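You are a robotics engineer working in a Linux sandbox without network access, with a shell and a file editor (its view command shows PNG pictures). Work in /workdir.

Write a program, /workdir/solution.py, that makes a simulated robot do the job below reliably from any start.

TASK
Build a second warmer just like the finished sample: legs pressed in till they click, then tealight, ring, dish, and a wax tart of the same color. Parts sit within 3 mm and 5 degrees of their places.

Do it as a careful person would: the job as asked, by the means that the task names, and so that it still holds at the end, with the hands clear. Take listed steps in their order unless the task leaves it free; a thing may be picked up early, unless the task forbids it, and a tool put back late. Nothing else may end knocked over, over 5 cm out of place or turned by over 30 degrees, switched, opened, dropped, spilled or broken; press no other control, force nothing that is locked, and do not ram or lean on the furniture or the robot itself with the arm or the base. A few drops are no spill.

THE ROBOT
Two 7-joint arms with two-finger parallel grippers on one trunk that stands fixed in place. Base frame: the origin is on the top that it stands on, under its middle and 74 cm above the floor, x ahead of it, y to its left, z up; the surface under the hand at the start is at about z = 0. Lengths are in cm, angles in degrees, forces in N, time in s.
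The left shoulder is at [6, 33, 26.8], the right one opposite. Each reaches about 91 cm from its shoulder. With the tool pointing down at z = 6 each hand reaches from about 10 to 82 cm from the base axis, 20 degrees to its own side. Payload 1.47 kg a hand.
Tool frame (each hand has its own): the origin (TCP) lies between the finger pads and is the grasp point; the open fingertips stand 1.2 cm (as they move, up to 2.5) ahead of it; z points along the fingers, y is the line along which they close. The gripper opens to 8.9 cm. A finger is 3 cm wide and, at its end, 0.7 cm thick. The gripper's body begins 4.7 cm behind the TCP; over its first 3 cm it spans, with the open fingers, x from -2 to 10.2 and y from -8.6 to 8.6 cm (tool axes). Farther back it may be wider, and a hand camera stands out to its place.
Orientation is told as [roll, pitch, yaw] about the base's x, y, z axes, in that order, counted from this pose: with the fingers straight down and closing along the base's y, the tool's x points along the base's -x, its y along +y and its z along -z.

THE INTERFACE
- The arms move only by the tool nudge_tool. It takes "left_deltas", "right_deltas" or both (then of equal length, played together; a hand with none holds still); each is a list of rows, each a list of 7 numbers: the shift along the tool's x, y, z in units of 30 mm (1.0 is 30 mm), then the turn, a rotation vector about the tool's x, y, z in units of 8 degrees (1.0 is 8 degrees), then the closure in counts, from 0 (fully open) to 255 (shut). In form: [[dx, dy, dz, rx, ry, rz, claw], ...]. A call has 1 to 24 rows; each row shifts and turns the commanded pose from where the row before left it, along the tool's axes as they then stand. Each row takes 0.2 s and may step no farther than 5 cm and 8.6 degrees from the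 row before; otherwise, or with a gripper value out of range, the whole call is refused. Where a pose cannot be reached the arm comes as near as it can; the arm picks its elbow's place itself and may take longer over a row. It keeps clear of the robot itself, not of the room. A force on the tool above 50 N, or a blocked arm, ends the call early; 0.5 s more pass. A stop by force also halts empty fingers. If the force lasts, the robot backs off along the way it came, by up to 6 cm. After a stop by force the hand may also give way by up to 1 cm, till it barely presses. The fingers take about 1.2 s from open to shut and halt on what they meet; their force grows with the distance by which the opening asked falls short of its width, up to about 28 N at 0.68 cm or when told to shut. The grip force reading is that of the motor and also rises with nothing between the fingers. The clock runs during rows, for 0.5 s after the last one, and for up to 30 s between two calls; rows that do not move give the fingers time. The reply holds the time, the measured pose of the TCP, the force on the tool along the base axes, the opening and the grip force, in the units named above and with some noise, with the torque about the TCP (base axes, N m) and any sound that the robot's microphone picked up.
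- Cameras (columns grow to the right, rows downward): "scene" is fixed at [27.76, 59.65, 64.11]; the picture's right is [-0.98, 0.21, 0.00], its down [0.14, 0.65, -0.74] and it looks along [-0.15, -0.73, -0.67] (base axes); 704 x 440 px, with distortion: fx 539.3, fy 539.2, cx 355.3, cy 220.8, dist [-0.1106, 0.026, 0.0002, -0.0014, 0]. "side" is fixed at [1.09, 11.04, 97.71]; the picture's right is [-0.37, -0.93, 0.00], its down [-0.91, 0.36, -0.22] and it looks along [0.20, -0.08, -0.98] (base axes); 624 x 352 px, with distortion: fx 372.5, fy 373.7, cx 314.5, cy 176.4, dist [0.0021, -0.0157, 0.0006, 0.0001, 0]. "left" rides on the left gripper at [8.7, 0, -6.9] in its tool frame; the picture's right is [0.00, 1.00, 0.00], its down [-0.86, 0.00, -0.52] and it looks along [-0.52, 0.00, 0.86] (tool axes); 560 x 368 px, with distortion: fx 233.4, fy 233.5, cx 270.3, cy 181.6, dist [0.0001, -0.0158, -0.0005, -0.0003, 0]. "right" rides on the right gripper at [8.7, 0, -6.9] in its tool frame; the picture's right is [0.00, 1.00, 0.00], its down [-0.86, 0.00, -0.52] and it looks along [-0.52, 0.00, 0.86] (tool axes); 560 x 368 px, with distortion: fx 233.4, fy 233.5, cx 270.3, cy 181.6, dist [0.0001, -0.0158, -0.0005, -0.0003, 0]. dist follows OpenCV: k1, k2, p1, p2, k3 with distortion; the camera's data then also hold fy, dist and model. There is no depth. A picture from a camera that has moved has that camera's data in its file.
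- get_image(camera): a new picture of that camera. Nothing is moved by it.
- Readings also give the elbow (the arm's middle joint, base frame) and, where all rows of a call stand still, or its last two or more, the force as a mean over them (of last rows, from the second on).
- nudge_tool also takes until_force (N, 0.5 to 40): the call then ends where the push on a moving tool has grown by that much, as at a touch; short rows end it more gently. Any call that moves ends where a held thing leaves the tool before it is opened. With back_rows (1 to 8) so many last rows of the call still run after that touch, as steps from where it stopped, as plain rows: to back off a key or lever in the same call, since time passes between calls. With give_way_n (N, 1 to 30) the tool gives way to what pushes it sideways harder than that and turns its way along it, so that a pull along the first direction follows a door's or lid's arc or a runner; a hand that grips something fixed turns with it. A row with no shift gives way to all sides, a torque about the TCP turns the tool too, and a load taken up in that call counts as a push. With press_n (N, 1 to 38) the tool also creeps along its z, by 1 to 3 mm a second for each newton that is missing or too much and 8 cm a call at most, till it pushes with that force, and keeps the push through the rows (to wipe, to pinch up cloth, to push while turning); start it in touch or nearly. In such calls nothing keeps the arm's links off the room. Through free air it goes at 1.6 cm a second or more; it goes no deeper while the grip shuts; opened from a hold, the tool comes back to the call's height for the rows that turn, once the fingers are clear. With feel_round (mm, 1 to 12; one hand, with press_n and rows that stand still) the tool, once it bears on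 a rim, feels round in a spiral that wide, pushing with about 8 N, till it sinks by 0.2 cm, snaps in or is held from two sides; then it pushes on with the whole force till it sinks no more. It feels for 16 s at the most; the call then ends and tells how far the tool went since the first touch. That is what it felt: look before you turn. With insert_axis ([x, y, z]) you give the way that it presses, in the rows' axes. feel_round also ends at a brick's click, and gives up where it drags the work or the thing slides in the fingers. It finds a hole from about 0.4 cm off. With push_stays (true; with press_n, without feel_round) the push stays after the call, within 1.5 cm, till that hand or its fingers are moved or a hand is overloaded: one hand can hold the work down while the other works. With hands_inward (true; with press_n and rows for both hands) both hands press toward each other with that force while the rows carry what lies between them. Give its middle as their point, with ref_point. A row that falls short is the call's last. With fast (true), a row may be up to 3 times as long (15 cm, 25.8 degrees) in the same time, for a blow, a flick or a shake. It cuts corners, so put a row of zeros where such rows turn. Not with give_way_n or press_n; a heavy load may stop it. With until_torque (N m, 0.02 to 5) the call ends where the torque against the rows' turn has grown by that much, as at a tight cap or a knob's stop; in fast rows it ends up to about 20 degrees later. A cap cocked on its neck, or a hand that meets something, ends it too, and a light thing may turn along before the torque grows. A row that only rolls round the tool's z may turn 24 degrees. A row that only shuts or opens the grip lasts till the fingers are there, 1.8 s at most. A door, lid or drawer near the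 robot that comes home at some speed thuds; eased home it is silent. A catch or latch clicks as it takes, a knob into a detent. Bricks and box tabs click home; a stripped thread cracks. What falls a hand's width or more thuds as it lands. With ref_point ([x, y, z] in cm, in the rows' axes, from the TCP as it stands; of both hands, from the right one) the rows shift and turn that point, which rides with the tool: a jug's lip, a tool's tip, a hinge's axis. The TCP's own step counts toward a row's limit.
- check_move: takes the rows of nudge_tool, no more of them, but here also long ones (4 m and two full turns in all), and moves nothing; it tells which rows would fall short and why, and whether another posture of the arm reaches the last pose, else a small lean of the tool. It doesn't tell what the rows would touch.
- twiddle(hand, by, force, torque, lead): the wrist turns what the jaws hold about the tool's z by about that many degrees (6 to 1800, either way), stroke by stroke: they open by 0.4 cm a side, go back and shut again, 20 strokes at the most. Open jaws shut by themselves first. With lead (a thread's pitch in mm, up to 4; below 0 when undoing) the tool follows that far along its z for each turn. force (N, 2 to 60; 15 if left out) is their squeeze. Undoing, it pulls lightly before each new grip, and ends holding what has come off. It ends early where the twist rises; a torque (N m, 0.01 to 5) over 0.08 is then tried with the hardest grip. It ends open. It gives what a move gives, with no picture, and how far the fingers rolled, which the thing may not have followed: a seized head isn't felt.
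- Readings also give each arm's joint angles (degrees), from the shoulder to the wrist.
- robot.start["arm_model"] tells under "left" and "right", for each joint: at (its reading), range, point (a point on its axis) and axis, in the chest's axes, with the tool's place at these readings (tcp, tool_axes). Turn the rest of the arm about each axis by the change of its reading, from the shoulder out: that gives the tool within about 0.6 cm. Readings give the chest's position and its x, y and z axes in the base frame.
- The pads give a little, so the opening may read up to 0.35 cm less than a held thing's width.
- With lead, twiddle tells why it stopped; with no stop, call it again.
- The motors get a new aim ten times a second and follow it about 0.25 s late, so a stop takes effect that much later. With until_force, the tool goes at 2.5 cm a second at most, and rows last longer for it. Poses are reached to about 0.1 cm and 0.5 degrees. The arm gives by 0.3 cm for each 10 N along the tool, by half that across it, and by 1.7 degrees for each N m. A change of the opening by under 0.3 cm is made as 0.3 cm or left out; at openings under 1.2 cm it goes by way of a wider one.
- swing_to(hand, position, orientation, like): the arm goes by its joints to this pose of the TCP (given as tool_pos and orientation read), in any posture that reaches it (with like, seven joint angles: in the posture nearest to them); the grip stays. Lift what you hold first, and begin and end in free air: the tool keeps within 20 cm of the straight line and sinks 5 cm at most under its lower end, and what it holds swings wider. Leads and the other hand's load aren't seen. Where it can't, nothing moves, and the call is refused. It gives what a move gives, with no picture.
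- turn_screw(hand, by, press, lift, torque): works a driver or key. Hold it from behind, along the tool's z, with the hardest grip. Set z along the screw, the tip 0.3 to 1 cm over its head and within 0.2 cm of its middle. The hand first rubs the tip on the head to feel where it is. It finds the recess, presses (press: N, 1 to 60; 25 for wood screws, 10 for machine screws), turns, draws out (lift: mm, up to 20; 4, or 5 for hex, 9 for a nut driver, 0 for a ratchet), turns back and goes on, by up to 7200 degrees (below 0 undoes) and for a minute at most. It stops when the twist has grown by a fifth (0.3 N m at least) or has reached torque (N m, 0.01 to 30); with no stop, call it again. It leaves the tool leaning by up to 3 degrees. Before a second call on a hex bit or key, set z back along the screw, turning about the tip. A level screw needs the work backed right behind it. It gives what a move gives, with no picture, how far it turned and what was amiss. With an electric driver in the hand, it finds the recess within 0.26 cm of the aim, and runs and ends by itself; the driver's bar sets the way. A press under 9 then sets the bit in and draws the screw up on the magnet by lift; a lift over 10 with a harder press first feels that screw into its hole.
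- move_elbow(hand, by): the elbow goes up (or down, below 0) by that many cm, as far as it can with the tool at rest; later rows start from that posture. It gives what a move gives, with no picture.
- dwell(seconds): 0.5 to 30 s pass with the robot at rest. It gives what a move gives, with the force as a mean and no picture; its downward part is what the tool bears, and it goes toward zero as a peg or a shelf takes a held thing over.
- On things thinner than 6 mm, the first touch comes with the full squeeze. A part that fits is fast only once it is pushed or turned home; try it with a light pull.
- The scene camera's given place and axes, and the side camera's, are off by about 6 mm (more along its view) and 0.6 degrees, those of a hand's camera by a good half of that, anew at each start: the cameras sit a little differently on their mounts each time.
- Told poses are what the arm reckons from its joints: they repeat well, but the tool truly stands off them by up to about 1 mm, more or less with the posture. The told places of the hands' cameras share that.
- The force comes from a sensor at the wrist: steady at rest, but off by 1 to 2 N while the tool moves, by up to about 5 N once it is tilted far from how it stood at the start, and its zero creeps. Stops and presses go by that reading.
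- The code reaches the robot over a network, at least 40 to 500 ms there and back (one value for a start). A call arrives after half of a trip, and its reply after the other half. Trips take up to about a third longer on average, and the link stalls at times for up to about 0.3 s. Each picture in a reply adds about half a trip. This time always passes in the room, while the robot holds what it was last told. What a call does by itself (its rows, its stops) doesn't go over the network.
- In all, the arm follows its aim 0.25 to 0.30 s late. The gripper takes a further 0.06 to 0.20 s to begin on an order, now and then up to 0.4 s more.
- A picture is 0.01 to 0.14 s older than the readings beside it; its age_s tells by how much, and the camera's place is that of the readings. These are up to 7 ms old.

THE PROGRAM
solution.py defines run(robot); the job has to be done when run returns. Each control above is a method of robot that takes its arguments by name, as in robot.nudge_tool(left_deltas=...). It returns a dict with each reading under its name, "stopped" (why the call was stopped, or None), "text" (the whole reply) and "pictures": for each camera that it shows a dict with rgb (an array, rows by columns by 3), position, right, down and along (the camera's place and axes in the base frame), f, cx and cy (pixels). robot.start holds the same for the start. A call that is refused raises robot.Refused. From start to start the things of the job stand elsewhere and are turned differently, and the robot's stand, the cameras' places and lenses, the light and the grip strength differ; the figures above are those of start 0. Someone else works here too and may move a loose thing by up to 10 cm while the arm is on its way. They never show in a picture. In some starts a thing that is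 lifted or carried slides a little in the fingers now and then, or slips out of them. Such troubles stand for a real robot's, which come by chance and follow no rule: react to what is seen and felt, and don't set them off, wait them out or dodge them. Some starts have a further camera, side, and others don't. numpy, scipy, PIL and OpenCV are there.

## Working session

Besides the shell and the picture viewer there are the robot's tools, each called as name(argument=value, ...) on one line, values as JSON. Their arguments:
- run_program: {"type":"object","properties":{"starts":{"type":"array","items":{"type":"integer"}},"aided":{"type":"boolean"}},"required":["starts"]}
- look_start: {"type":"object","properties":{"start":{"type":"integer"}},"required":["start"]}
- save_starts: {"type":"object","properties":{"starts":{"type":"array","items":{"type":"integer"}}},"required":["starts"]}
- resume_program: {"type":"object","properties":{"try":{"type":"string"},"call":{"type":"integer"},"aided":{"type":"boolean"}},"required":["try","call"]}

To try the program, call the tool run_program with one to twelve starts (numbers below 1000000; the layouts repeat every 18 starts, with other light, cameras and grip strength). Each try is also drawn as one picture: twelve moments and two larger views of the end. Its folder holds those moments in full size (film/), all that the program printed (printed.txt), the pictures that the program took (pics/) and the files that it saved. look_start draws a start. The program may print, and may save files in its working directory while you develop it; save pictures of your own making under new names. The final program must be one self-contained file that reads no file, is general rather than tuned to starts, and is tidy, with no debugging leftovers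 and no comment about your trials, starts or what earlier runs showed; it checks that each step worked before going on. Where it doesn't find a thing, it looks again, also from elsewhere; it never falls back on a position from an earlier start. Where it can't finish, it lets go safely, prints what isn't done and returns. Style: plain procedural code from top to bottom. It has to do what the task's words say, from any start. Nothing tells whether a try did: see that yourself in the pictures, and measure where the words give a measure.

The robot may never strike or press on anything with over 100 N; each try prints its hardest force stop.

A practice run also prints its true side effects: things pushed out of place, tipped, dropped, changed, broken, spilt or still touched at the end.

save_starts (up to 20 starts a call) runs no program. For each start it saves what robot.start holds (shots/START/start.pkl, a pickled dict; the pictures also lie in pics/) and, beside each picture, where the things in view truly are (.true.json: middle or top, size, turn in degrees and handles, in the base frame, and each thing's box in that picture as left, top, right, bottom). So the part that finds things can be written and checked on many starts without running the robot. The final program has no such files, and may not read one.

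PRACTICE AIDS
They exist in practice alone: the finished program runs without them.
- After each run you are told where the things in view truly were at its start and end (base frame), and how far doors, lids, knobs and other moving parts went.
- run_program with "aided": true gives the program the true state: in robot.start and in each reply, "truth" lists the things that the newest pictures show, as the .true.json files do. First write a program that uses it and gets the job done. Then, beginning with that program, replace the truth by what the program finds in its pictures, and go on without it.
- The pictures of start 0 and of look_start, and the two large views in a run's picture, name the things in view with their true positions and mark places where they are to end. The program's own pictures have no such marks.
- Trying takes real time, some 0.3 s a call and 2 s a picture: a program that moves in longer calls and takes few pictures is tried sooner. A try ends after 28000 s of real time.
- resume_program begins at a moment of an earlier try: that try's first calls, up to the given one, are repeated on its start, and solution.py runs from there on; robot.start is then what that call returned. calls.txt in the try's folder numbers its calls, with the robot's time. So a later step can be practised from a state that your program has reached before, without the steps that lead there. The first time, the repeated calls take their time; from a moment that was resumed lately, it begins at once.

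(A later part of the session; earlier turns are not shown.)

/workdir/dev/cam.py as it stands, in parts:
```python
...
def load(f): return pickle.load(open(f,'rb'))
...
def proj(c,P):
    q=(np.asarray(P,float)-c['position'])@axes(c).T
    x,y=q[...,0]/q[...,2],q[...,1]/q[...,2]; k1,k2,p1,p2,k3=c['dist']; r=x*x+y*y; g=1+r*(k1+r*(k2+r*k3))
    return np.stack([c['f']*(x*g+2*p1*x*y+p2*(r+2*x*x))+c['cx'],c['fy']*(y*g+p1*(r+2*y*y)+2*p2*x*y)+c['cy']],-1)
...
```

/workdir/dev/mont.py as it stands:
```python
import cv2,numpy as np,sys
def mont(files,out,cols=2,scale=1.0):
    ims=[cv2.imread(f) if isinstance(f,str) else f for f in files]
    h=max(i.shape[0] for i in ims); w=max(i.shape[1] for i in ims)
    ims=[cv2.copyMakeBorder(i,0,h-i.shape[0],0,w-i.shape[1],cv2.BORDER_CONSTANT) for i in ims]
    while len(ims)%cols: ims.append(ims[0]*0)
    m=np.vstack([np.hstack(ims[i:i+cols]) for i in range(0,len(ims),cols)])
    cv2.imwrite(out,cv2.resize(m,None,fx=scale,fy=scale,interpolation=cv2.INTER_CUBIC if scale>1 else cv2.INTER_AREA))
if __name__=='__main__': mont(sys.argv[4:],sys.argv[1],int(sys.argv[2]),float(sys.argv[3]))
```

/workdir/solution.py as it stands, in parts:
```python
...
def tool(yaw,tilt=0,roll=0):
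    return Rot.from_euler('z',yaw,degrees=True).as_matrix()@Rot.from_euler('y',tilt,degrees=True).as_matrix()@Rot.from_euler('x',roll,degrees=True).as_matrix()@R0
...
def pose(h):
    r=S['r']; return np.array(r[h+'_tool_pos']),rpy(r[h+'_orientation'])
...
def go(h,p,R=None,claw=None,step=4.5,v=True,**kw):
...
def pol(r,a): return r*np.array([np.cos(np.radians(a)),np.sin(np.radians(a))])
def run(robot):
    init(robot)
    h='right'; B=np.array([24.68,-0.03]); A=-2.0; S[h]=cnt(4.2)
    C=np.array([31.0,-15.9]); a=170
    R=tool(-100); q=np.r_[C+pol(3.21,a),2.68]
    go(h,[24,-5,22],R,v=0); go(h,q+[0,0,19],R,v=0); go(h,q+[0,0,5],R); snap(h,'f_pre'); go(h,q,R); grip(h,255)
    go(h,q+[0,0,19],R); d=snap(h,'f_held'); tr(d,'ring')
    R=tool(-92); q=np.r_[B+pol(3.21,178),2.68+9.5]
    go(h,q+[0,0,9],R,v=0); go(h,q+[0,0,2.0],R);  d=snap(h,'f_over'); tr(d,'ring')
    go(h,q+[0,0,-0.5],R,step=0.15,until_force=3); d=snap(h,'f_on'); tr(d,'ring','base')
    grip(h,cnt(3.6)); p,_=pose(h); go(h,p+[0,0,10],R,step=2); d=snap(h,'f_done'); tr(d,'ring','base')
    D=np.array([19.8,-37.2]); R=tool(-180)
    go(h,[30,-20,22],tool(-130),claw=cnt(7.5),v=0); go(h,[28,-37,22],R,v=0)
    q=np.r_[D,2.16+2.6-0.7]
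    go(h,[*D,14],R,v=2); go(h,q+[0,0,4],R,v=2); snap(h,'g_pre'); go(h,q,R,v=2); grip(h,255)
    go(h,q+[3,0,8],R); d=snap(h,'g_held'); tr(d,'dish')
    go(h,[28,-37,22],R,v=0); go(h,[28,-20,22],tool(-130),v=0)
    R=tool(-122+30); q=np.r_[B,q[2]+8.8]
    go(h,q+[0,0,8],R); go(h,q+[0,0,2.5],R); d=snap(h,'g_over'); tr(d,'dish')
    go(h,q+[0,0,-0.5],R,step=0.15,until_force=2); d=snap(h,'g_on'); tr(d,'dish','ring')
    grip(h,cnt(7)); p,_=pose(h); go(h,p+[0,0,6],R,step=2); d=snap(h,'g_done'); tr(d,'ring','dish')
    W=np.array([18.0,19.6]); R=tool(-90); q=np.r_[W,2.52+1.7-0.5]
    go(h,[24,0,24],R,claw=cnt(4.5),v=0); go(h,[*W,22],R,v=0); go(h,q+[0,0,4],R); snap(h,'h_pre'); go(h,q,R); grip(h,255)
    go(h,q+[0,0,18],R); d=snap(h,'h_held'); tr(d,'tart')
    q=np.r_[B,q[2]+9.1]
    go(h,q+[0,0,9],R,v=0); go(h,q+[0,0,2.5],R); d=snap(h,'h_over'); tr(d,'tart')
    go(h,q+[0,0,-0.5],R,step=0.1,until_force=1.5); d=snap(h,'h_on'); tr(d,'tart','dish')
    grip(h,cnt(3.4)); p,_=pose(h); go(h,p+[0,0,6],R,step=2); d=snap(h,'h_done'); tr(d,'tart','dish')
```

View /workdir/pics/v.png

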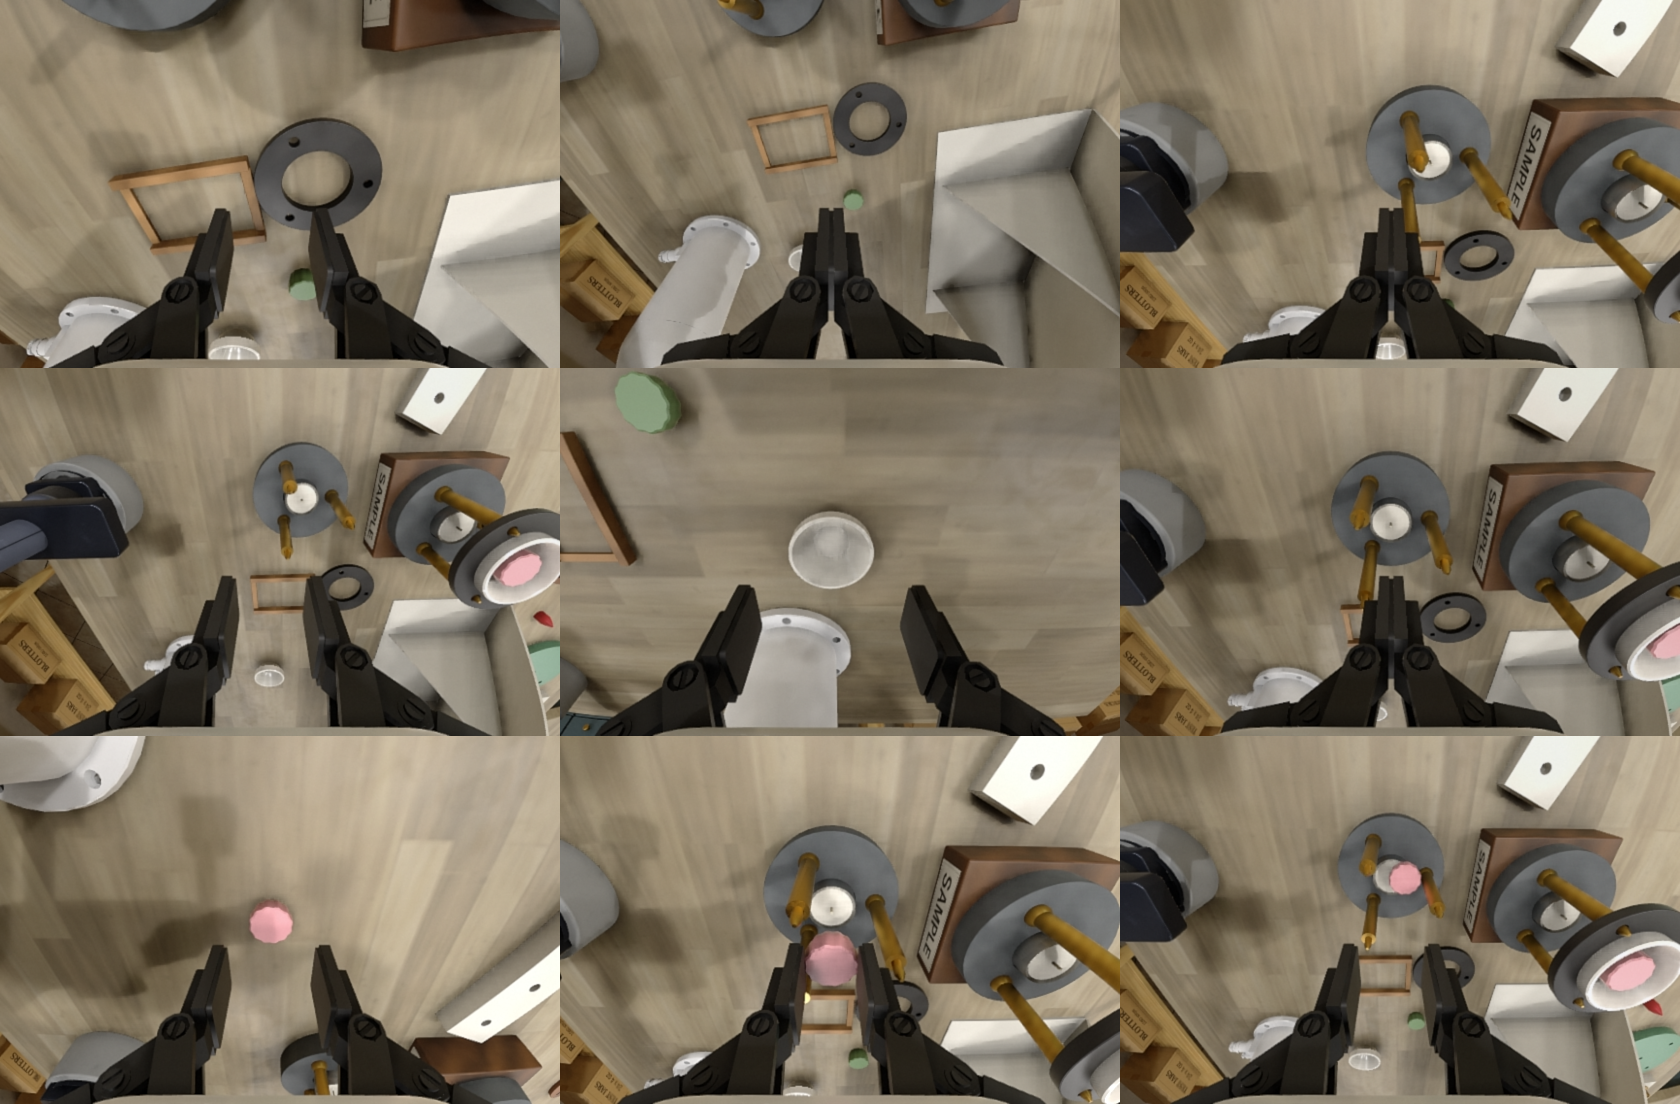

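```bash
cd /workdir; python3 - <<'E'
s=open('solution.py').read()
s=s.replace("a=170","a=290").replace("R=tool(-100); q=np.r_[C","R=tool(-160); q=np.r_[C").replace("R=tool(-92); q=np.r_[B+pol(3.21,178)","R=tool(-152); q=np.r_[B+pol(3.21,298)")
s=s.replace("D=np.array([19.8,-37.2]); R=tool(-180)","D=np.array([19.8,-37.2]); R=tool(-197,-20)")
s=s.replace("q=np.r_[D,2.16+2.6-0.7]","q=np.r_[D,2.6-0.5]-R[:,2]*2.16")
s=s.replace("go(h,[*D,14],R,v=2)","go(h,q+[0,0,10],R,v=2)")
s=s.replace("R=tool(-122+30); q=np.r_[B,q[2]+8.8]","R=tool(-62,-20); q=np.r_[B,2.1+8.8]-R[:,2]*2.16")
open('solution.py','w').write(s)
E
```

```text
(no output)
```

resume_program(try="006_start0", call=70, aided=true)

```text
start 0: the program ran to its end; ended at 180 s after 52 calls; force stops 0; side effects: none; picture: runs/009_start0/film.png
truly, at the start (base frame, cm): warmer base middle [24.7, -0.1, 1.2], turned -92.0 degrees; tall tealight middle [10.3, 1.0, 1.1], turned -114.0 degrees; warmer ring middle [31.0, -15.9, 0.4], turned 140.0 degrees; warmer dish middle [19.8, -37.2, 1.3], turned -32.0 degrees; pink wax tart middle [18.0, 19.6, 0.9], turned -168.0 degrees; brass leg middle [42.2, 18.3, 5.9], turned -115.0 degrees; brass leg middle [40.2, 13.8, 5.9], turned -115.0 degrees; brass leg middle [38.1, 9.3, 5.9], turned -115.0 degrees; sample warmer middle [40.0, -2.0, 7.7], turned -90.0 degrees; leg block middle [40.2, 13.8, 1.0], turned -115.0 degrees; ring rest middle [21.5, -17.0, 0.5], turned -90.0 degrees; green wax tart middle [29.0, -27.0, 0.9], turned -90.0 degrees; carousel turntable middle [68.0, -12.0, 10.3], turned 90.0 degrees; leaflet middle [50.6, -40.0, 13.3], turned 90.0 degrees
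truly, at the end (base frame, cm): warmer base middle [24.7, 0.0, 1.2], turned -92.0 degrees; tall tealight middle [24.7, 0.0, 2.7], turned -55.0 degrees; warmer ring middle [24.7, 0.0, 10.0], turned 148.0 degrees; warmer dish middle [24.7, -0.1, 10.1], turned 104.0 degrees; pink wax tart middle [24.7, -0.1, 10.2], turned -167.0 degrees; brass leg middle [22.8, -3.1, 6.3], turned -112.0 degrees; brass leg middle [23.0, 3.2, 6.3], turned -110.0 degrees; brass leg middle [28.3, -0.2, 6.3], turned -114.0 degrees; sample warmer middle [40.0, -2.0, 7.7], turned -90.0 degrees; ring rest middle [21.3, -17.1, 0.5], turned -90.0 degrees; leg block middle [40.0, 13.8, 1.0], turned -114.0 degrees; green wax tart middle [29.0, -27.0, 0.9], turned -90.0 degrees
] -> [20.6, -37.38, 8.25] [0.1, -20.0, 162.9] F [0.1, 0.6, 0.2] w 7.48   [-11.0, -35.1, -6.9, 171.9, -4.0, 63.1, 3.7]
go right [ 20.51 -37.42   4.13] -> [20.59, -37.42, 4.24] [0.1, -20.0, 162.9] F [0.2, 0.6, 0.0] w 7.48   [-10.7, -24.9, -7.6, 174.2, -4.2, 50.6, 3.3]
grip 255 5.8 27.1 137.9 None
go right [ 23.51 -37.42  12.13] -> [23.55, -37.37, 12.2] [0.2, -19.9, 162.9] F [0.3, 0.6, -0.8] w 5.8   
  truth [('warmer dish', [22.8, -37.1, 9.3], -32.0, 0)]
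go right [24.33  0.62 20.93] -> [24.38, 0.6, 20.9] [0.1, -20.3, -62.0] F [-0.2, 0.2, -0.3] w 5.8   
go right [24.33  0.62 15.43] -> [24.43, 0.6, 15.42] [-0.2, -20.1, -61.9] F [-0.4, 0.1, -0.3] w 5.8   
  truth [('warmer dish', [24.8, -0.1, 12.5], 103.0, 0)]
go right [24.33  0.62 12.43] -> [24.48, 0.59, 13.04] [-0.2, -20.1, -61.9] F [-0.4, -0.1, 0.7] w 5.8 stopped in row 18 (right hand): the force on the tool change  
  truth [('warmer ring', [24.7, 0.0, 10.0], 148.0, 0), ('warmer dish', [24.8, -0.1, 10.1], 103.0, 0), ('ring rest', [21.3, -17.1, 0.5], -90.0, 0)]
grip 56 6.92 0.0 154.7 None
go right [24.36  0.61 19.05] -> [24.35, 0.61, 19.12] [-0.2, -20.0, -61.9] F [-0.2, 0.2, 0.1] w 6.92   
  truth [('warmer ring', [24.7, 0.0, 10.0], 148.0, 0), ('warmer dish', [24.8, -0.1, 10.1], 103.0, 0), ('ring rest', [21.3, -17.1, 0.5], -90.0, 0)]
go right [18.   19.6   7.72] -> [18.0, 19.67, 7.77] [0.1, 0.2, -89.8] F [-0.1, 0.1, 0.7] w 4.52   
go right [18.   19.6   3.72] -> [17.94, 19.57, 3.74] [0.1, 0.1, -89.8] F [-0.4, 0.4, 0.1] w 4.52   
grip 255 2.92 28.3 164.2 None
go right [18.   19.6  21.72] -> [18.06, 19.58, 21.71] [0.1, 0.1, -89.9] F [0.1, 0.2, -0.4] w 2.92   
  truth [('pink wax tart', [18.0, 19.7, 19.0], -168.0, 0)]
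go right [24.68 -0.03 15.32] -> [24.79, 0.01, 15.31] [0.1, 0.2, -89.9] F [-0.2, 0.3, -0.1] w 2.92   
  truth [('pink wax tart', [24.7, 0.1, 12.5], -168.0, 0), ('green wax tart', [29.0, -27.0, 0.9], -90.0, 0)]
go right [24.68 -0.03 12.32] -> [24.82, 0.05, 13.55] [0.1, 0.1, -89.8] F [-0.5, 0.0, 0.4] w 2.92 stopped in row 3 (right hand): the force on the tool changed  
  truth [('warmer dish', [24.8, 0.0, 10.1], 103.0, 0), ('pink wax tart', [24.8, 0.1, 10.7], -168.0, 0), ('green wax tart', [29.0, -27.0, 0.9], -90.0, 0)]
grip 158 3.37 0.1 177.9 None
go right [24.81 -0.06 19.54] -> [24.75, -0.05, 19.57] [0.2, 0.2, -89.8] F [-0.3, 0.0, 0.1] w 3.4   
  truth [('warmer dish', [24.7, -0.1, 10.1], 104.0, 0), ('pink wax tart', [24.7, -0.1, 10.2], -167.0, 0), ('green wax tart', [29.0, -27.0, 0.9], -90.0, 0)]
```

```bash
cd /workdir; d=$(ls -d runs/* | tail -1); cut -c1-200 $d/printed.txt | head -22; cd $d; python3 ../../dev/mont.py ../../pics/v.png 3 1.0 f_held.png f_over.png f_done.png g_pre.png g_over.png g_done.png h_over.png h_on.png h_done.png
```

```text
go right [ 32.1  -18.92   7.68] -> [32.08, -18.9, 7.76] [0.1, -0.3, -159.7] F [0.1, 0.1, 0.2] w 4.2   
go right [ 32.1  -18.92   2.68] -> [32.12, -18.89, 2.74] [0.1, -0.2, -159.8] F [0.0, 0.5, 0.1] w 4.2   
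grip 255 2.45 27.8 117.4 None
go right [ 32.1  -18.92  21.68] -> [31.99, -18.92, 21.66] [0.1, -0.1, -159.7] F [0.2, 0.3, -0.9] w 2.45   
  truth [('warmer ring', [30.9, -15.8, 19.3], 141.0, 0), ('ring rest', [21.3, -17.1, 0.5], -90.0, 0)]
go right [26.19 -2.86 14.18] -> [26.09, -2.87, 14.25] [-0.1, 0.1, -151.8] F [-0.4, 0.2, -1.4] w 2.45   
  truth [('warmer ring', [24.5, 0.0, 11.9], 149.0, 0), ('ring rest', [21.3, -17.1, 0.5], -90.0, 0)]
go right [26.19 -2.86 11.68] -> [26.18, -2.87, 13.34] [-0.1, 0.1, -152.0] F [1.9, 0.1, -0.4] w 2.45 stopped in row 8 (right hand): the force on the tool changed  
  truth [('warmer base', [24.7, 0.0, 1.2], -92.0, 0), ('warmer ring', [24.6, 0.0, 11.0], 149.0, 0), ('ring rest', [21.3, -17.1, 0.5], -90.0, 0)]
grip 152 3.6 0.0 126.3 None
go right [26.1  -2.85 23.34] -> [26.07, -2.89, 23.32] [0.1, 0.0, -151.8] F [-0.2, 0.3, 0.0] w 3.6   
  truth [('warmer base', [24.7, 0.0, 1.2], -92.0, 0), ('warmer ring', [24.7, 0.0, 10.0], 148.0, 0), ('ring rest', [21.3, -17.1, 0.5], -90.0, 0)]
go right [ 20.51 -37.42  14.13] -> [20.6, -37.45, 14.26] [0.1, -19.8, 162.9] F [0.1, 0.3, 0.0] w 7.48   [-11.0, -44.6, -6.0, 166.0, -3.4, 78.3, 3.9]
go right [ 20.51 -37.42   8.13] -> [20.6, -37.38, 8.25] [0.1, -20.0, 162.9] F [0.1, 0.6, 0.2] w 7.48   [-11.0, -35.1, -6.9, 171.9, -4.0, 63.1, 3.7]
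go right [ 20.51 -37.42   4.13] -> [20.59, -37.42, 4.24] [0.1, -20.0, 162.9] F [0.2, 0.6, 0.0] w 7.48   [-10.7, -24.9, -7.6, 174.2, -4.2, 50.6, 3.3]
grip 255 5.8 27.1 137.9 None
go right [ 23.51 -37.42  12.13] -> [23.55, -37.37, 12.2] [0.2, -19.9, 162.9] F [0.3, 0.6, -0.8] w 5.8   
  truth [('warmer dish', [22.8, -37.1, 9.3], -32.0, 0)]
go right [24.33  0.62 20.93] -> [24.38, 0.6, 20.9] [0.1, -20.3, -62.0] F [-0.2, 0.2, -0.3] w 5.8   
go right [24.33  0.62 15.43] -> [24.43, 0.6, 15.42] [-0.2, -20.1, -61.9] F [-0.4, 0.1, -0.3] w 5.8   
  truth [('warmer dish', [24.8, -0.1, 12.5], 103.0, 0)]
go right [24.33  0.62 12.43] -> [24.48, 0.59, 13.04] [-0.2, -20.1, -61.9] F [-0.4, -0.1, 0.7] w 5.8 stopped in row 18 (right hand): the force on the tool change  
```

View /workdir/pics/v.png

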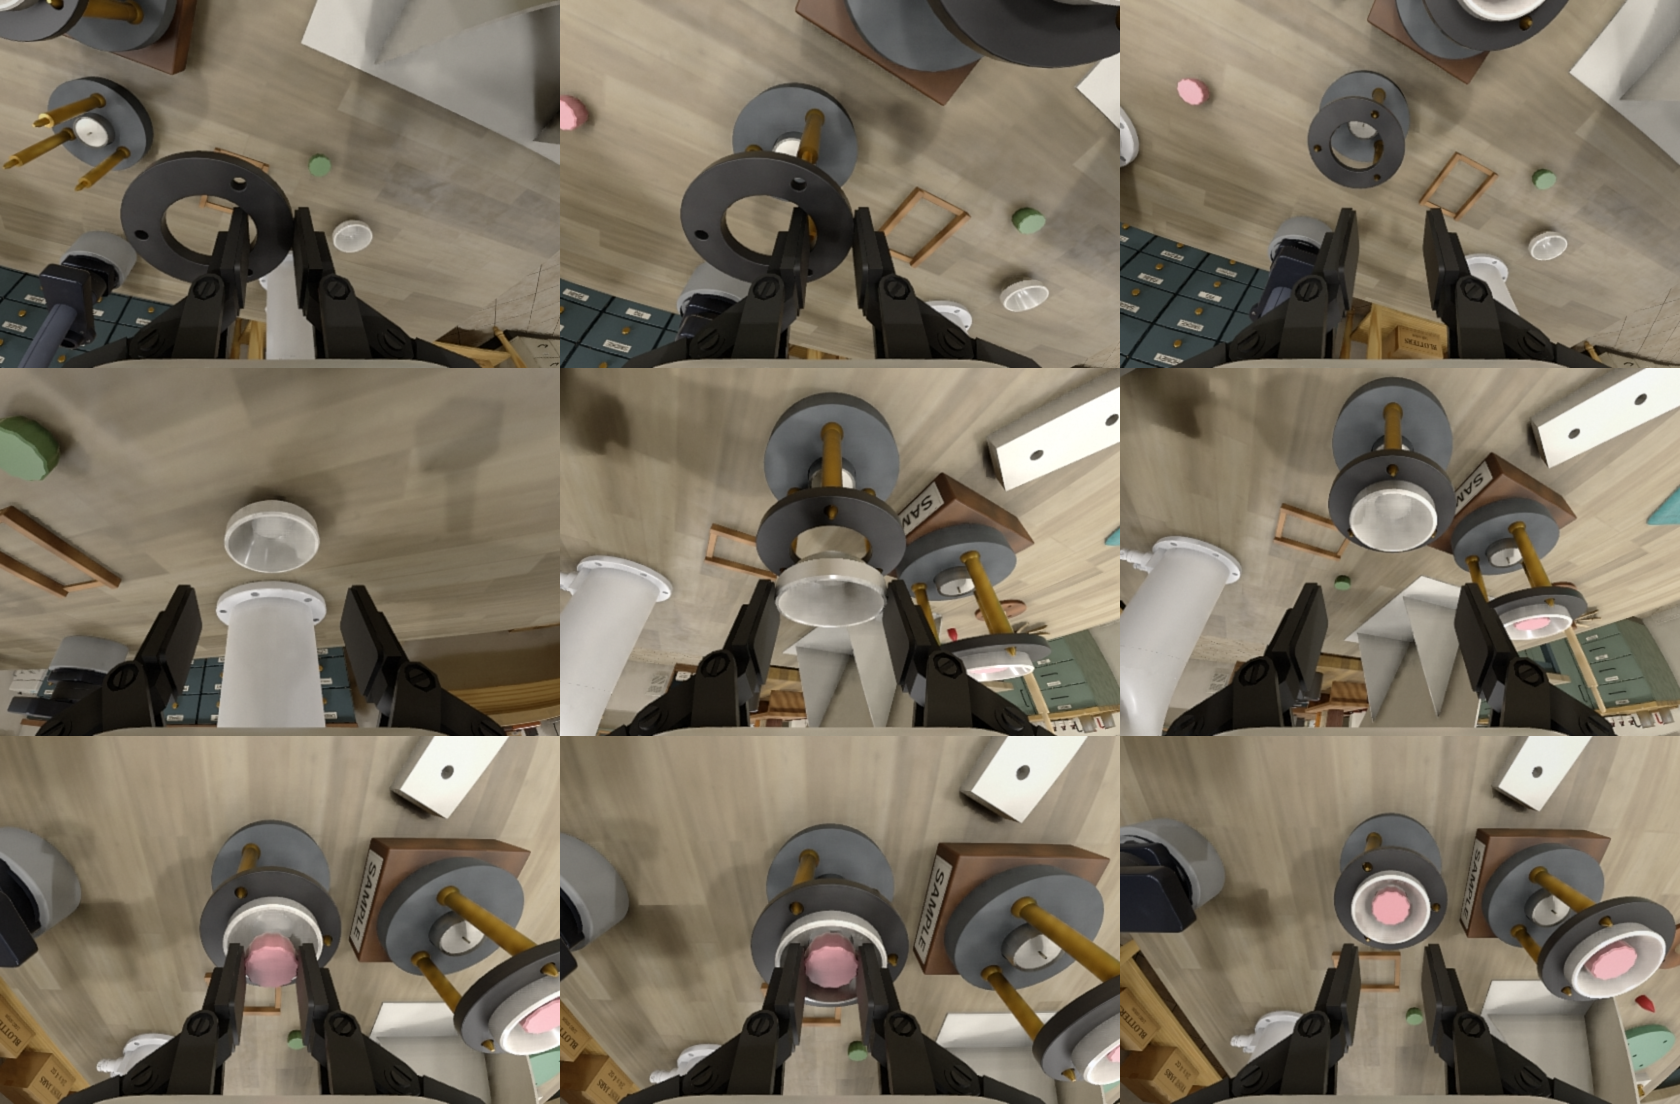

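```bash
cd /workdir
python3 - <<'E'
import sys; sys.path.insert(0,'/workdir/dev')
from cam import *
from scipy.spatial.transform import Rotation as Rot
import itertools
R0=np.diag([-1.,1,-1])
def tool(yaw,tilt=0): return Rot.from_euler('yz',[tilt,yaw],degrees=True).as_matrix()@R0
p=load('shots/0/start.pkl')['pictures']['right']
m=np.zeros((368,560),np.uint8)
cv2.fillPoly(m,[np.array([(150,218),(182,218),(192,262),(165,345),(165,352),(375,352),(375,345),(350,262),(358,218),(392,218),(440,300),(545,368),(0,368),(100,300)])],1)
X,Y=np.meshgrid(np.arange(3,70,2.),np.arange(-78,79,2.),indexing='ij'); P=np.stack([X,Y,X*0+1],-1).reshape(-1,3)
ok=(np.hypot(P[:,0],P[:,1])>8)&(np.hypot(P[:,0]-6,abs(P[:,1])-33)>9)&(np.hypot(P[:,0]-6,abs(P[:,1])-33)<68)
def cover(pos,R):
    c=dict(p); c['position']=pos+R@[8.7,0,-6.9]; c['right']=R@[0,1,0]; c['down']=R@[-.856,0,-.517]; c['along']=R@[-.517,0,.856]
    uv=proj(c,P); d=P-c['position']; v=(d@c['along']>0)&(uv[:,0]>15)&(uv[:,0]<545)&(uv[:,1]>15)&(uv[:,1]<353)
    i=np.clip(uv.astype(int),0,[559,367]); v&=cv2.dilate(m,np.ones((15,15)))[i[:,1],i[:,0]]==0
    for o,r in (((0,0),5),((6,33),7),((6,-33),7)):
        e=-d[:,:2]; t=np.clip(((o-P[:,:2])*e).sum(1)/(e*e).sum(1),0,1); v&=np.linalg.norm(P[:,:2]+t[:,None]*e-o,axis=1)>r
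    return v*np.clip((52-np.degrees(np.arccos(-d[:,2]/np.linalg.norm(d,axis=1))))/15,0,1)
C=[];V=[]
for x,y,yaw,lean in itertools.product((26,34,42,50),range(-64,1,8),range(-330,60,30),(15,25)):
    th=np.degrees(np.arctan2(y+33,x-6)); psi=yaw-th
    if not -325<psi<-35: continue
    R=tool(yaw,lean); pos=np.array([x,y,38.]); w=pos-24.7*R[:,2]
    if not 20<np.hypot(w[0]-6,w[1]+33)<55: continue
    v=cover(pos,R); v2=v.reshape(X.shape)[:,::-1].ravel(); C.append((x,y,yaw,lean)); V.append(v+v2)
V=np.array(V)[:,ok]; W=np.where((P[ok,0]<48)&(abs(P[ok,1])<55),1,0.4)
for n in (3,4):
  best=None
  for trial in range(20):
    s=list(np.random.randint(len(C),size=n))
    for it in range(4):
        for k in range(n):
            rest=V[[j for i,j in enumerate(s) if i!=k]].sum(0); s[k]=int(np.argmin((np.exp(-(rest+V)*1.0)*W).sum(1)))
    c=(np.exp(-V[s].sum(0))*W).sum()
    if best is None or c<best[0]: best=(c,s[:])
  t=V[best[1]].sum(0); print(n,best[0],[C[i] for i in best[1]],np.percentile(t,[1,5,25,50]))
  if n==4:
    g=np.full(len(P),-1.); g[ok]=t
    for row in g.reshape(X.shape)[::2,:40]: print(''.join(' ' if v<0 else str(int(v+.5)) for v in row))
E
```

```text
3 173.8442021677825 [(26, -48, -270, 25), (34, -40, -150, 25), (34, -24, -210, 25)] [1.         1.23525908 1.83231403 2.39045145]
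4 87.90404029240472 [(34, -48, -270, 25), (34, -8, 0, 25), (34, -40, -240, 25), (34, -40, -150, 25)] [1.36363299 1.73518548 2.         3.        ]
1112222222333333322        233333333    
1222222333333334322        33444333333  
2222333333333344333        3344444333333
2233333333333344443233433333345554433333
2222233333333444444445554455555555443333
2222222333333444444445555555555555444433
2222222223334444444455555555555555444444
2222222222334444444455555555555555444445
1122222222333444444445555555555555444444
2223222223333444444445555555554444344444
2222333333333344444444444444433333244444
2222233333333344444433444443333333223334
2222223333333334444222233332333333222222
2222222333333333443222223222333332233323
  22222223333333333222222223322222233333
    222222333333333332222222222222223333
        222333333333332211222222122222  
```

```bash
cd /workdir; cat > dev/p0_head.py <<'E'
"""Build a wax warmer like the sample: three legs, tealight, ring, dish and a matching wax tart.

Lengths are in cm and angles in degrees.  A pose is a pair (position, axes), with the axes as
the columns of a matrix.  Everything is found with the two hand cameras.
"""
from types import SimpleNamespace

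import cv2
import numpy as np
from scipy import ndimage
from scipy.optimize import least_squares
from scipy.spatial.transform import Rotation

# The robot
HANDS = ("right", "left")
SIDE = {"left": 1, "right": -1}
SHOULDER = {"left": np.array([6.0, 33.0, 26.8]), "right": np.array([6.0, -33.0, 26.8])}
TOOL_DOWN = np.diag([-1.0, 1.0, -1.0])
CAMERA_AT = np.array([8.7, 0.0, -6.9])
CAMERA_ALONG = np.array([-0.517, 0.0, 0.856])
FULL_OPENING = 8.87
TRAVEL_HEIGHT = 30.0
UP = np.array([0.0, 0.0, 1.0])

now = SimpleNamespace(robot=None, reading=None, aim={}, claw={}, parked=set(), mount={})


class Setback(Exception):
    """A step did not work out; the text tells what was amiss."""

E
cat > dev/p1_motion.py <<'E'

# ---------------------------------------------------------------- poses

def turn(axis, degrees):
    return Rotation.from_euler(axis, degrees, degrees=True).as_matrix()


def spin(vector):
    return Rotation.from_rotvec(vector).as_matrix()


def spin_between(first, second):
    """Rotation vector, in the first axes, that leads to the second."""
    return Rotation.from_matrix(first.T @ second).as_rotvec()


def bearing(vector):
    return float(np.degrees(np.arctan2(vector[1], vector[0])))


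def heading(degrees):
    return np.array([np.cos(np.radians(degrees)), np.sin(np.radians(degrees)), 0.0])


def gap(first, second):
    """Distance between two points, seen from above."""
    return float(np.hypot(first[0] - second[0], first[1] - second[1]))


def chain(outer, inner):
    return outer[0] + outer[1] @ inner[0], outer[1] @ inner[1]


def inverse(pose):
    return -pose[1].T @ pose[0], pose[1].T


def raised(pose, height):
    return pose[0] + height * UP, pose[1]


def tool_axes(yaw, lean=0.0):
    """Fingers down and camera behind; a lean above 0 tips the fingers toward the camera's side."""
    return turn("z", yaw) @ turn("y", lean) @ TOOL_DOWN


def tool_yaw(axes):
    return bearing(axes[:, 1]) - 90


def tip_length(opening):
    """How far the fingertips stand ahead of the TCP."""
    return float(np.interp(opening, [0, 2, 3.8, 5, 6, 7.5, 8.9], [2.5, 2.55, 2.47, 2.33, 2.15, 1.77, 1.25]))


def wrist_wind(hand, pose, near=180.0):
    """Turn of the wrist: its joint ends at 0 and 360, where the camera faces the shoulder."""
    wrist = pose[0] - 24.7 * pose[1][:, 2]
    wind = SIDE[hand] * (tool_yaw(pose[1]) - bearing(wrist - SHOULDER[hand]))
    return near + (wind - near + 180) % 360 - 180


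def stretch(hand, pose):
    """Distance from the shoulder to the wrist joint."""
    wrist = pose[0] - 24.7 * pose[1][:, 2]
    return float(np.hypot(gap(wrist, SHOULDER[hand]) - 7.6, wrist[2] - SHOULDER[hand][2]))


def strain(hand, pose):
    """How awkward a pose is for the arm: 0 when easy, infinite when out of the question."""
    length, wind = stretch(hand, pose), abs(wrist_wind(hand, pose) - 180)
    if not 14.5 < length < 63.5 or wind > 168:
        return np.inf
    return max(0, length - 57) / 4 + max(0, 20 - length) / 4 + max(0, wind - 140) / 15


# ---------------------------------------------------------------- moving

def measured(hand):
    angles = now.reading[hand + "_orientation"]
    return np.array(now.reading[hand + "_tool_pos"], float), turn("xyz", angles) @ TOOL_DOWN


def opening(hand):
    return now.reading[hand + "_gripper_width"]


def rows_through(hand, poses, step, swing):
    """Rows that lead from the hand's aim through the poses, each within step and swing."""
    rows, (position, axes) = [], now.aim[hand]
    for next_position, next_axes in poses:
        shift, twist = next_position - position, spin_between(axes, next_axes)
        count = int(max(np.linalg.norm(shift) / step, np.degrees(np.linalg.norm(twist)) / swing)) + 1
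        for _ in range(count):
            row = np.r_[axes.T @ shift / count / 3, np.degrees(twist) / count / 8]
            rows.append([float(value) for value in row] + [now.claw[hand]])
            axes = axes @ spin(twist / count)
        position, axes = next_position, next_axes
    return rows


def play(hand, rows, **options):
    now.parked.discard(hand)
    now.reading = now.robot.nudge_tool(**{hand + "_deltas": rows}, **options)
    return now.reading


def move(hand, poses, step=4.5, **options):
    """Go through the poses in straight lines, and tell whether the last one was reached."""
    rows = rows_through(hand, poses, step, 8.0)
    for first in range(0, len(rows), 24):
        if play(hand, rows[first:first + 24], **options)["stopped"]:
            break
    goal, (position, axes) = poses[-1], measured(hand)
    twist = spin_between(goal[1], axes)
    arrived = (not now.reading["stopped"] and np.linalg.norm(position - goal[0]) < 0.5
               and np.linalg.norm(twist) < np.radians(3))
    # The joints settle a little off their aim each time, so the aim follows the readings only slowly.
    trust = 0.35 if arrived and np.linalg.norm(position - goal[0]) < 0.2 else 1.0
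    now.aim[hand] = goal[0] + trust * (position - goal[0]), goal[1] @ spin(trust * twist)
    return arrived


def set_opening(hand, width):
    now.claw[hand] = int(np.interp(width, [0, 0.8, 1.89, 5.41, 7.21, FULL_OPENING], [255, 230, 200, 100, 50, 0]))
    play(hand, [[0, 0, 0, 0, 0, 0, now.claw[hand]]])


def route(hand, start, goal):
    """Poses that lead up, across in front of the robot, and down to the goal."""
    near = now.reading[hand + "_joint angles"][6] + 180 if start is now.aim[hand] else 180
    winds = wrist_wind(hand, start, near), wrist_wind(hand, goal)
    if gap(start[0], goal[0]) < 3 and abs(winds[1] - winds[0]) < 15:
        return [goal]
    yaws = tool_yaw(start[1]), tool_yaw(goal[1])
    bearings = [bearing(pose[0] - 24.7 * pose[1][:, 2] - SHOULDER[hand]) for pose in (start, goal)]
    sweep = bearings[1] - bearings[0] + SIDE[hand] * (winds[1] - winds[0])
    leans = turn("z", -yaws[0]) @ start[1], turn("z", -yaws[1]) @ goal[1]
    count = int(np.clip(max(gap(start[0], goal[0]) / 15, abs(sweep) / 70), 0, 4)) + 1
    poses = []
    for share in np.linspace(0, 1, count + 1):
        position = start[0] + share * (goal[0] - start[0])
        if 0 < share < 1 and abs(position[1]) < 52:
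            position[0] = max(position[0], 27.0)
        lean = leans[0] @ spin(share * spin_between(*leans))
        axes = turn("z", yaws[0] + share * sweep) @ lean
        lowest, position[2] = position[2], max(position[2], TRAVEL_HEIGHT)
        while stretch(hand, (position, axes)) > 62.5 and position[2] > max(lowest, 18) + 1:
            position[2] -= 1
        poses.append((position, axes))
    return poses + [goal]


def in_reach(hand, stops):
    """Ask the robot whether the hand could visit these poses one after the other."""
    make_room(hand)
    poses, start = [], now.aim[hand]
    for stop in stops:
        poses += route(hand, start, stop)
        start = stop
    try:
        answer = now.robot.check_move(**{hand + "_deltas": rows_through(hand, poses, 200.0, 170.0)})
    except now.robot.Refused:
        return False
    return "fall short" not in answer["text"]


def travel(hand, goal):
    if not move(hand, route(hand, now.aim[hand], goal)):
        raise Setback(f"the {hand} arm was stopped on its way")


def park(hand):
    if hand not in now.parked:
        side = SIDE[hand]
        travel(hand, (np.array([20.0, 62.0 * side, 32.0]), tool_axes(230 * side)))
        now.reading = now.robot.move_elbow(hand=hand, by=20)
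        now.aim[hand] = measured(hand)
        now.parked.add(hand)


def make_room(hand):
    park("left" if hand == "right" else "right")

E
cat > dev/t_survey.py <<'E'
import pickle
SURVEY=[(34,8,0),(36,40,150),(34,24,210),(30,50,270)]
def run(robot):
    now.robot,now.reading=robot,robot.start
    for h in HANDS: now.aim[h]=measured(h); now.claw[h]=0
    out=[]
    for h in HANDS:
        move(h,[(np.r_[now.aim[h][0][:2],36.],now.aim[h][1])])
    for h in HANDS:
        make_room(h); print(h,'other parked',now.reading['left_joint angles'],now.reading['right_joint angles'])
        for x,y,yaw in SURVEY:
            travel(h,(np.array([x,y*SIDE[h],38.]),tool_axes(yaw*SIDE[h],25)))
            r=robot.get_image(camera=h); p=dict(r['pictures'][h]); p['rgb']=np.array(p['rgb']); p['hand']=h; p['truth']=r.get('truth'); out.append(p)
    park('left'); print(now.reading['left_joint angles'],now.reading['right_joint angles'],now.reading['t'])
    pickle.dump(out,open('survey.pkl','wb'))
E
cat dev/p0_head.py dev/p1_motion.py dev/t_survey.py > solution.py
```

```text
(no output)
```

run_program(starts=[1,4], aided=true)

```text
start 1: the program ran to its end; ended at 52 s after 26 calls; force stops 0; side effects: none; picture: runs/010_start1/film.png
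truly, at the start (base frame, cm): warmer base middle [18.3, 2.1, 1.2], turned -124.0 degrees; tall tealight middle [32.1, 29.4, 1.1], turned -25.0 degrees; warmer ring middle [18.7, -15.7, 1.4], turned 92.0 degrees; warmer dish middle [21.6, -31.1, 1.3], turned -26.0 degrees; pink wax tart middle [11.8, 22.4, 0.9], turned 76.0 degrees; brass leg middle [40.3, 18.3, 5.9], turned -115.0 degrees; brass leg middle [38.2, 13.8, 5.9], turned -115.0 degrees; brass leg middle [36.0, 9.3, 5.9], turned -115.0 degrees; sample warmer middle [45.0, -2.0, 7.7], turned -90.0 degrees; carousel turntable middle [73.0, -12.0, 10.3], turned 90.0 degrees; leg block middle [38.2, 13.8, 1.0], turned -115.0 degrees; leaflet middle [55.6, -40.0, 13.3], turned 90.0 degrees; green wax tart middle [34.0, -27.0, 0.9], turned -90.0 degrees; teal party t-shirt middle [76.4, 33.0, 0.2], its own corners (two of the hem, then the upper outer ends) [[99.5, 49.7, 0.2], [99.5, 16.4, 0.2], [64.9, 7.8, 0.3], [64.9, 58.2, 0.3]], the middle of its top edge [56.1, 33.0, 0.2], 100% lying open
truly, at the end (base frame, cm): warmer base middle [18.3, 2.1, 1.2], turned -124.0 degrees; tall tealight middle [32.1, 29.4, 1.1], turned -25.0 degrees; warmer ring middle [18.7, -15.7, 1.4], turned 92.0 degrees; warmer dish middle [21.6, -31.1, 1.3], turned -26.0 degrees; pink wax tart middle [11.8, 22.4, 0.9], turned 76.0 degrees; brass leg middle [40.3, 18.3, 5.9], turned -115.0 degrees; brass leg middle [38.2, 13.8, 5.9], turned -115.0 degrees; brass leg middle [36.0, 9.3, 5.9], turned -115.0 degrees
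right other parked [-48.5, -31.6, -11.9, 130.2, -6.2, 80.9, -7.6] [9.0, 21.8, 30.2, 69.6, -10.8, 91.2, -142.9]
left other parked [-48.3, -31.6, -12.0, 130.2, -6.3, 80.9, -7.6] [-69.7, -30.6, 4.2, 129.9, 2.1, 80.8, -16.3]
[-59.8, -30.9, -3.2, 130.5, -1.7, 80.2, -12.3] [-69.6, -30.6, 4.2, 129.9, 2.1, 80.8, -16.3] 52.3

start 4: the program ran to its end; ended at 63 s after 28 calls; force stops 0; side effects: none; picture: runs/010_start4/film.png
truly, at the start (base frame, cm): warmer base middle [45.2, -37.7, 1.2], turned -5.0 degrees; tall tealight middle [22.0, -43.9, 1.1], turned -139.0 degrees; warmer ring middle [41.5, -55.6, 0.4], turned 140.0 degrees; warmer dish middle [53.6, -70.4, 1.3], turned 140.0 degrees; pink wax tart middle [39.1, -6.9, 0.9], turned 101.0 degrees; brass leg middle [24.3, -20.1, 5.9], turned -41.0 degrees; brass leg middle [28.1, -23.3, 5.9], turned -41.0 degrees; brass leg middle [31.9, -26.6, 5.9], turned -41.0 degrees; leg block middle [28.1, -23.3, 1.0], turned -41.0 degrees; sample warmer middle [58.0, -22.6, 7.7], turned -45.0 degrees; ring rest middle [55.5, -46.3, 0.5], turned -45.0 degrees; teal party t-shirt middle [55.4, 24.3, 0.2], its own corners (two of the hem, then the upper outer ends) [[60.0, 52.5, 0.2], [83.6, 28.9, 0.2], [65.1, -1.7, 0.3], [29.5, 34.0, 0.3]], the middle of its top edge [41.1, 10.0, 0.2], 100% lying open
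truly, at the end (base frame, cm): warmer base middle [45.2, -37.7, 1.2], turned -5.0 degrees; tall tealight middle [22.0, -43.9, 1.1], turned -139.0 degrees; warmer ring middle [41.5, -55.6, 0.4], turned 140.0 degrees; warmer dish middle [53.6, -70.4, 1.3], turned 140.0 degrees; pink wax tart middle [39.1, -6.9, 0.9], turned 101.0 degrees; brass leg middle [24.3, -20.1, 5.9], turned -41.0 degrees; brass leg middle [28.1, -23.3, 5.9], turned -41.0 degrees; brass leg middle [31.9, -26.6, 5.9], turned -41.0 degrees
right other parked [-43.4, -32.2, -15.8, 129.8, -8.3, 81.6, -5.6] [-56.8, -28.4, 20.9, 120.0, 9.7, 86.8, 141.1]
left other parked [-43.3, -32.2, -15.9, 129.7, -8.3, 81.7, -5.5] [-44.9, -32.1, -14.6, 130.1, -7.7, 81.3, -6.2]
[-55.0, -30.8, -6.9, 130.1, -3.6, 80.7, -10.3] [-44.9, -32.1, -14.6, 130.1, -7.7, 81.3, -6.1] 63.0
```

```bash
cd /workdir; d=$(ls -d runs/* | tail -1); python3 dev/mont.py pics/v.png 3 1.0 $(ls $d/pics/*.png | grep -v 000_)
```

```text
(no output)
```

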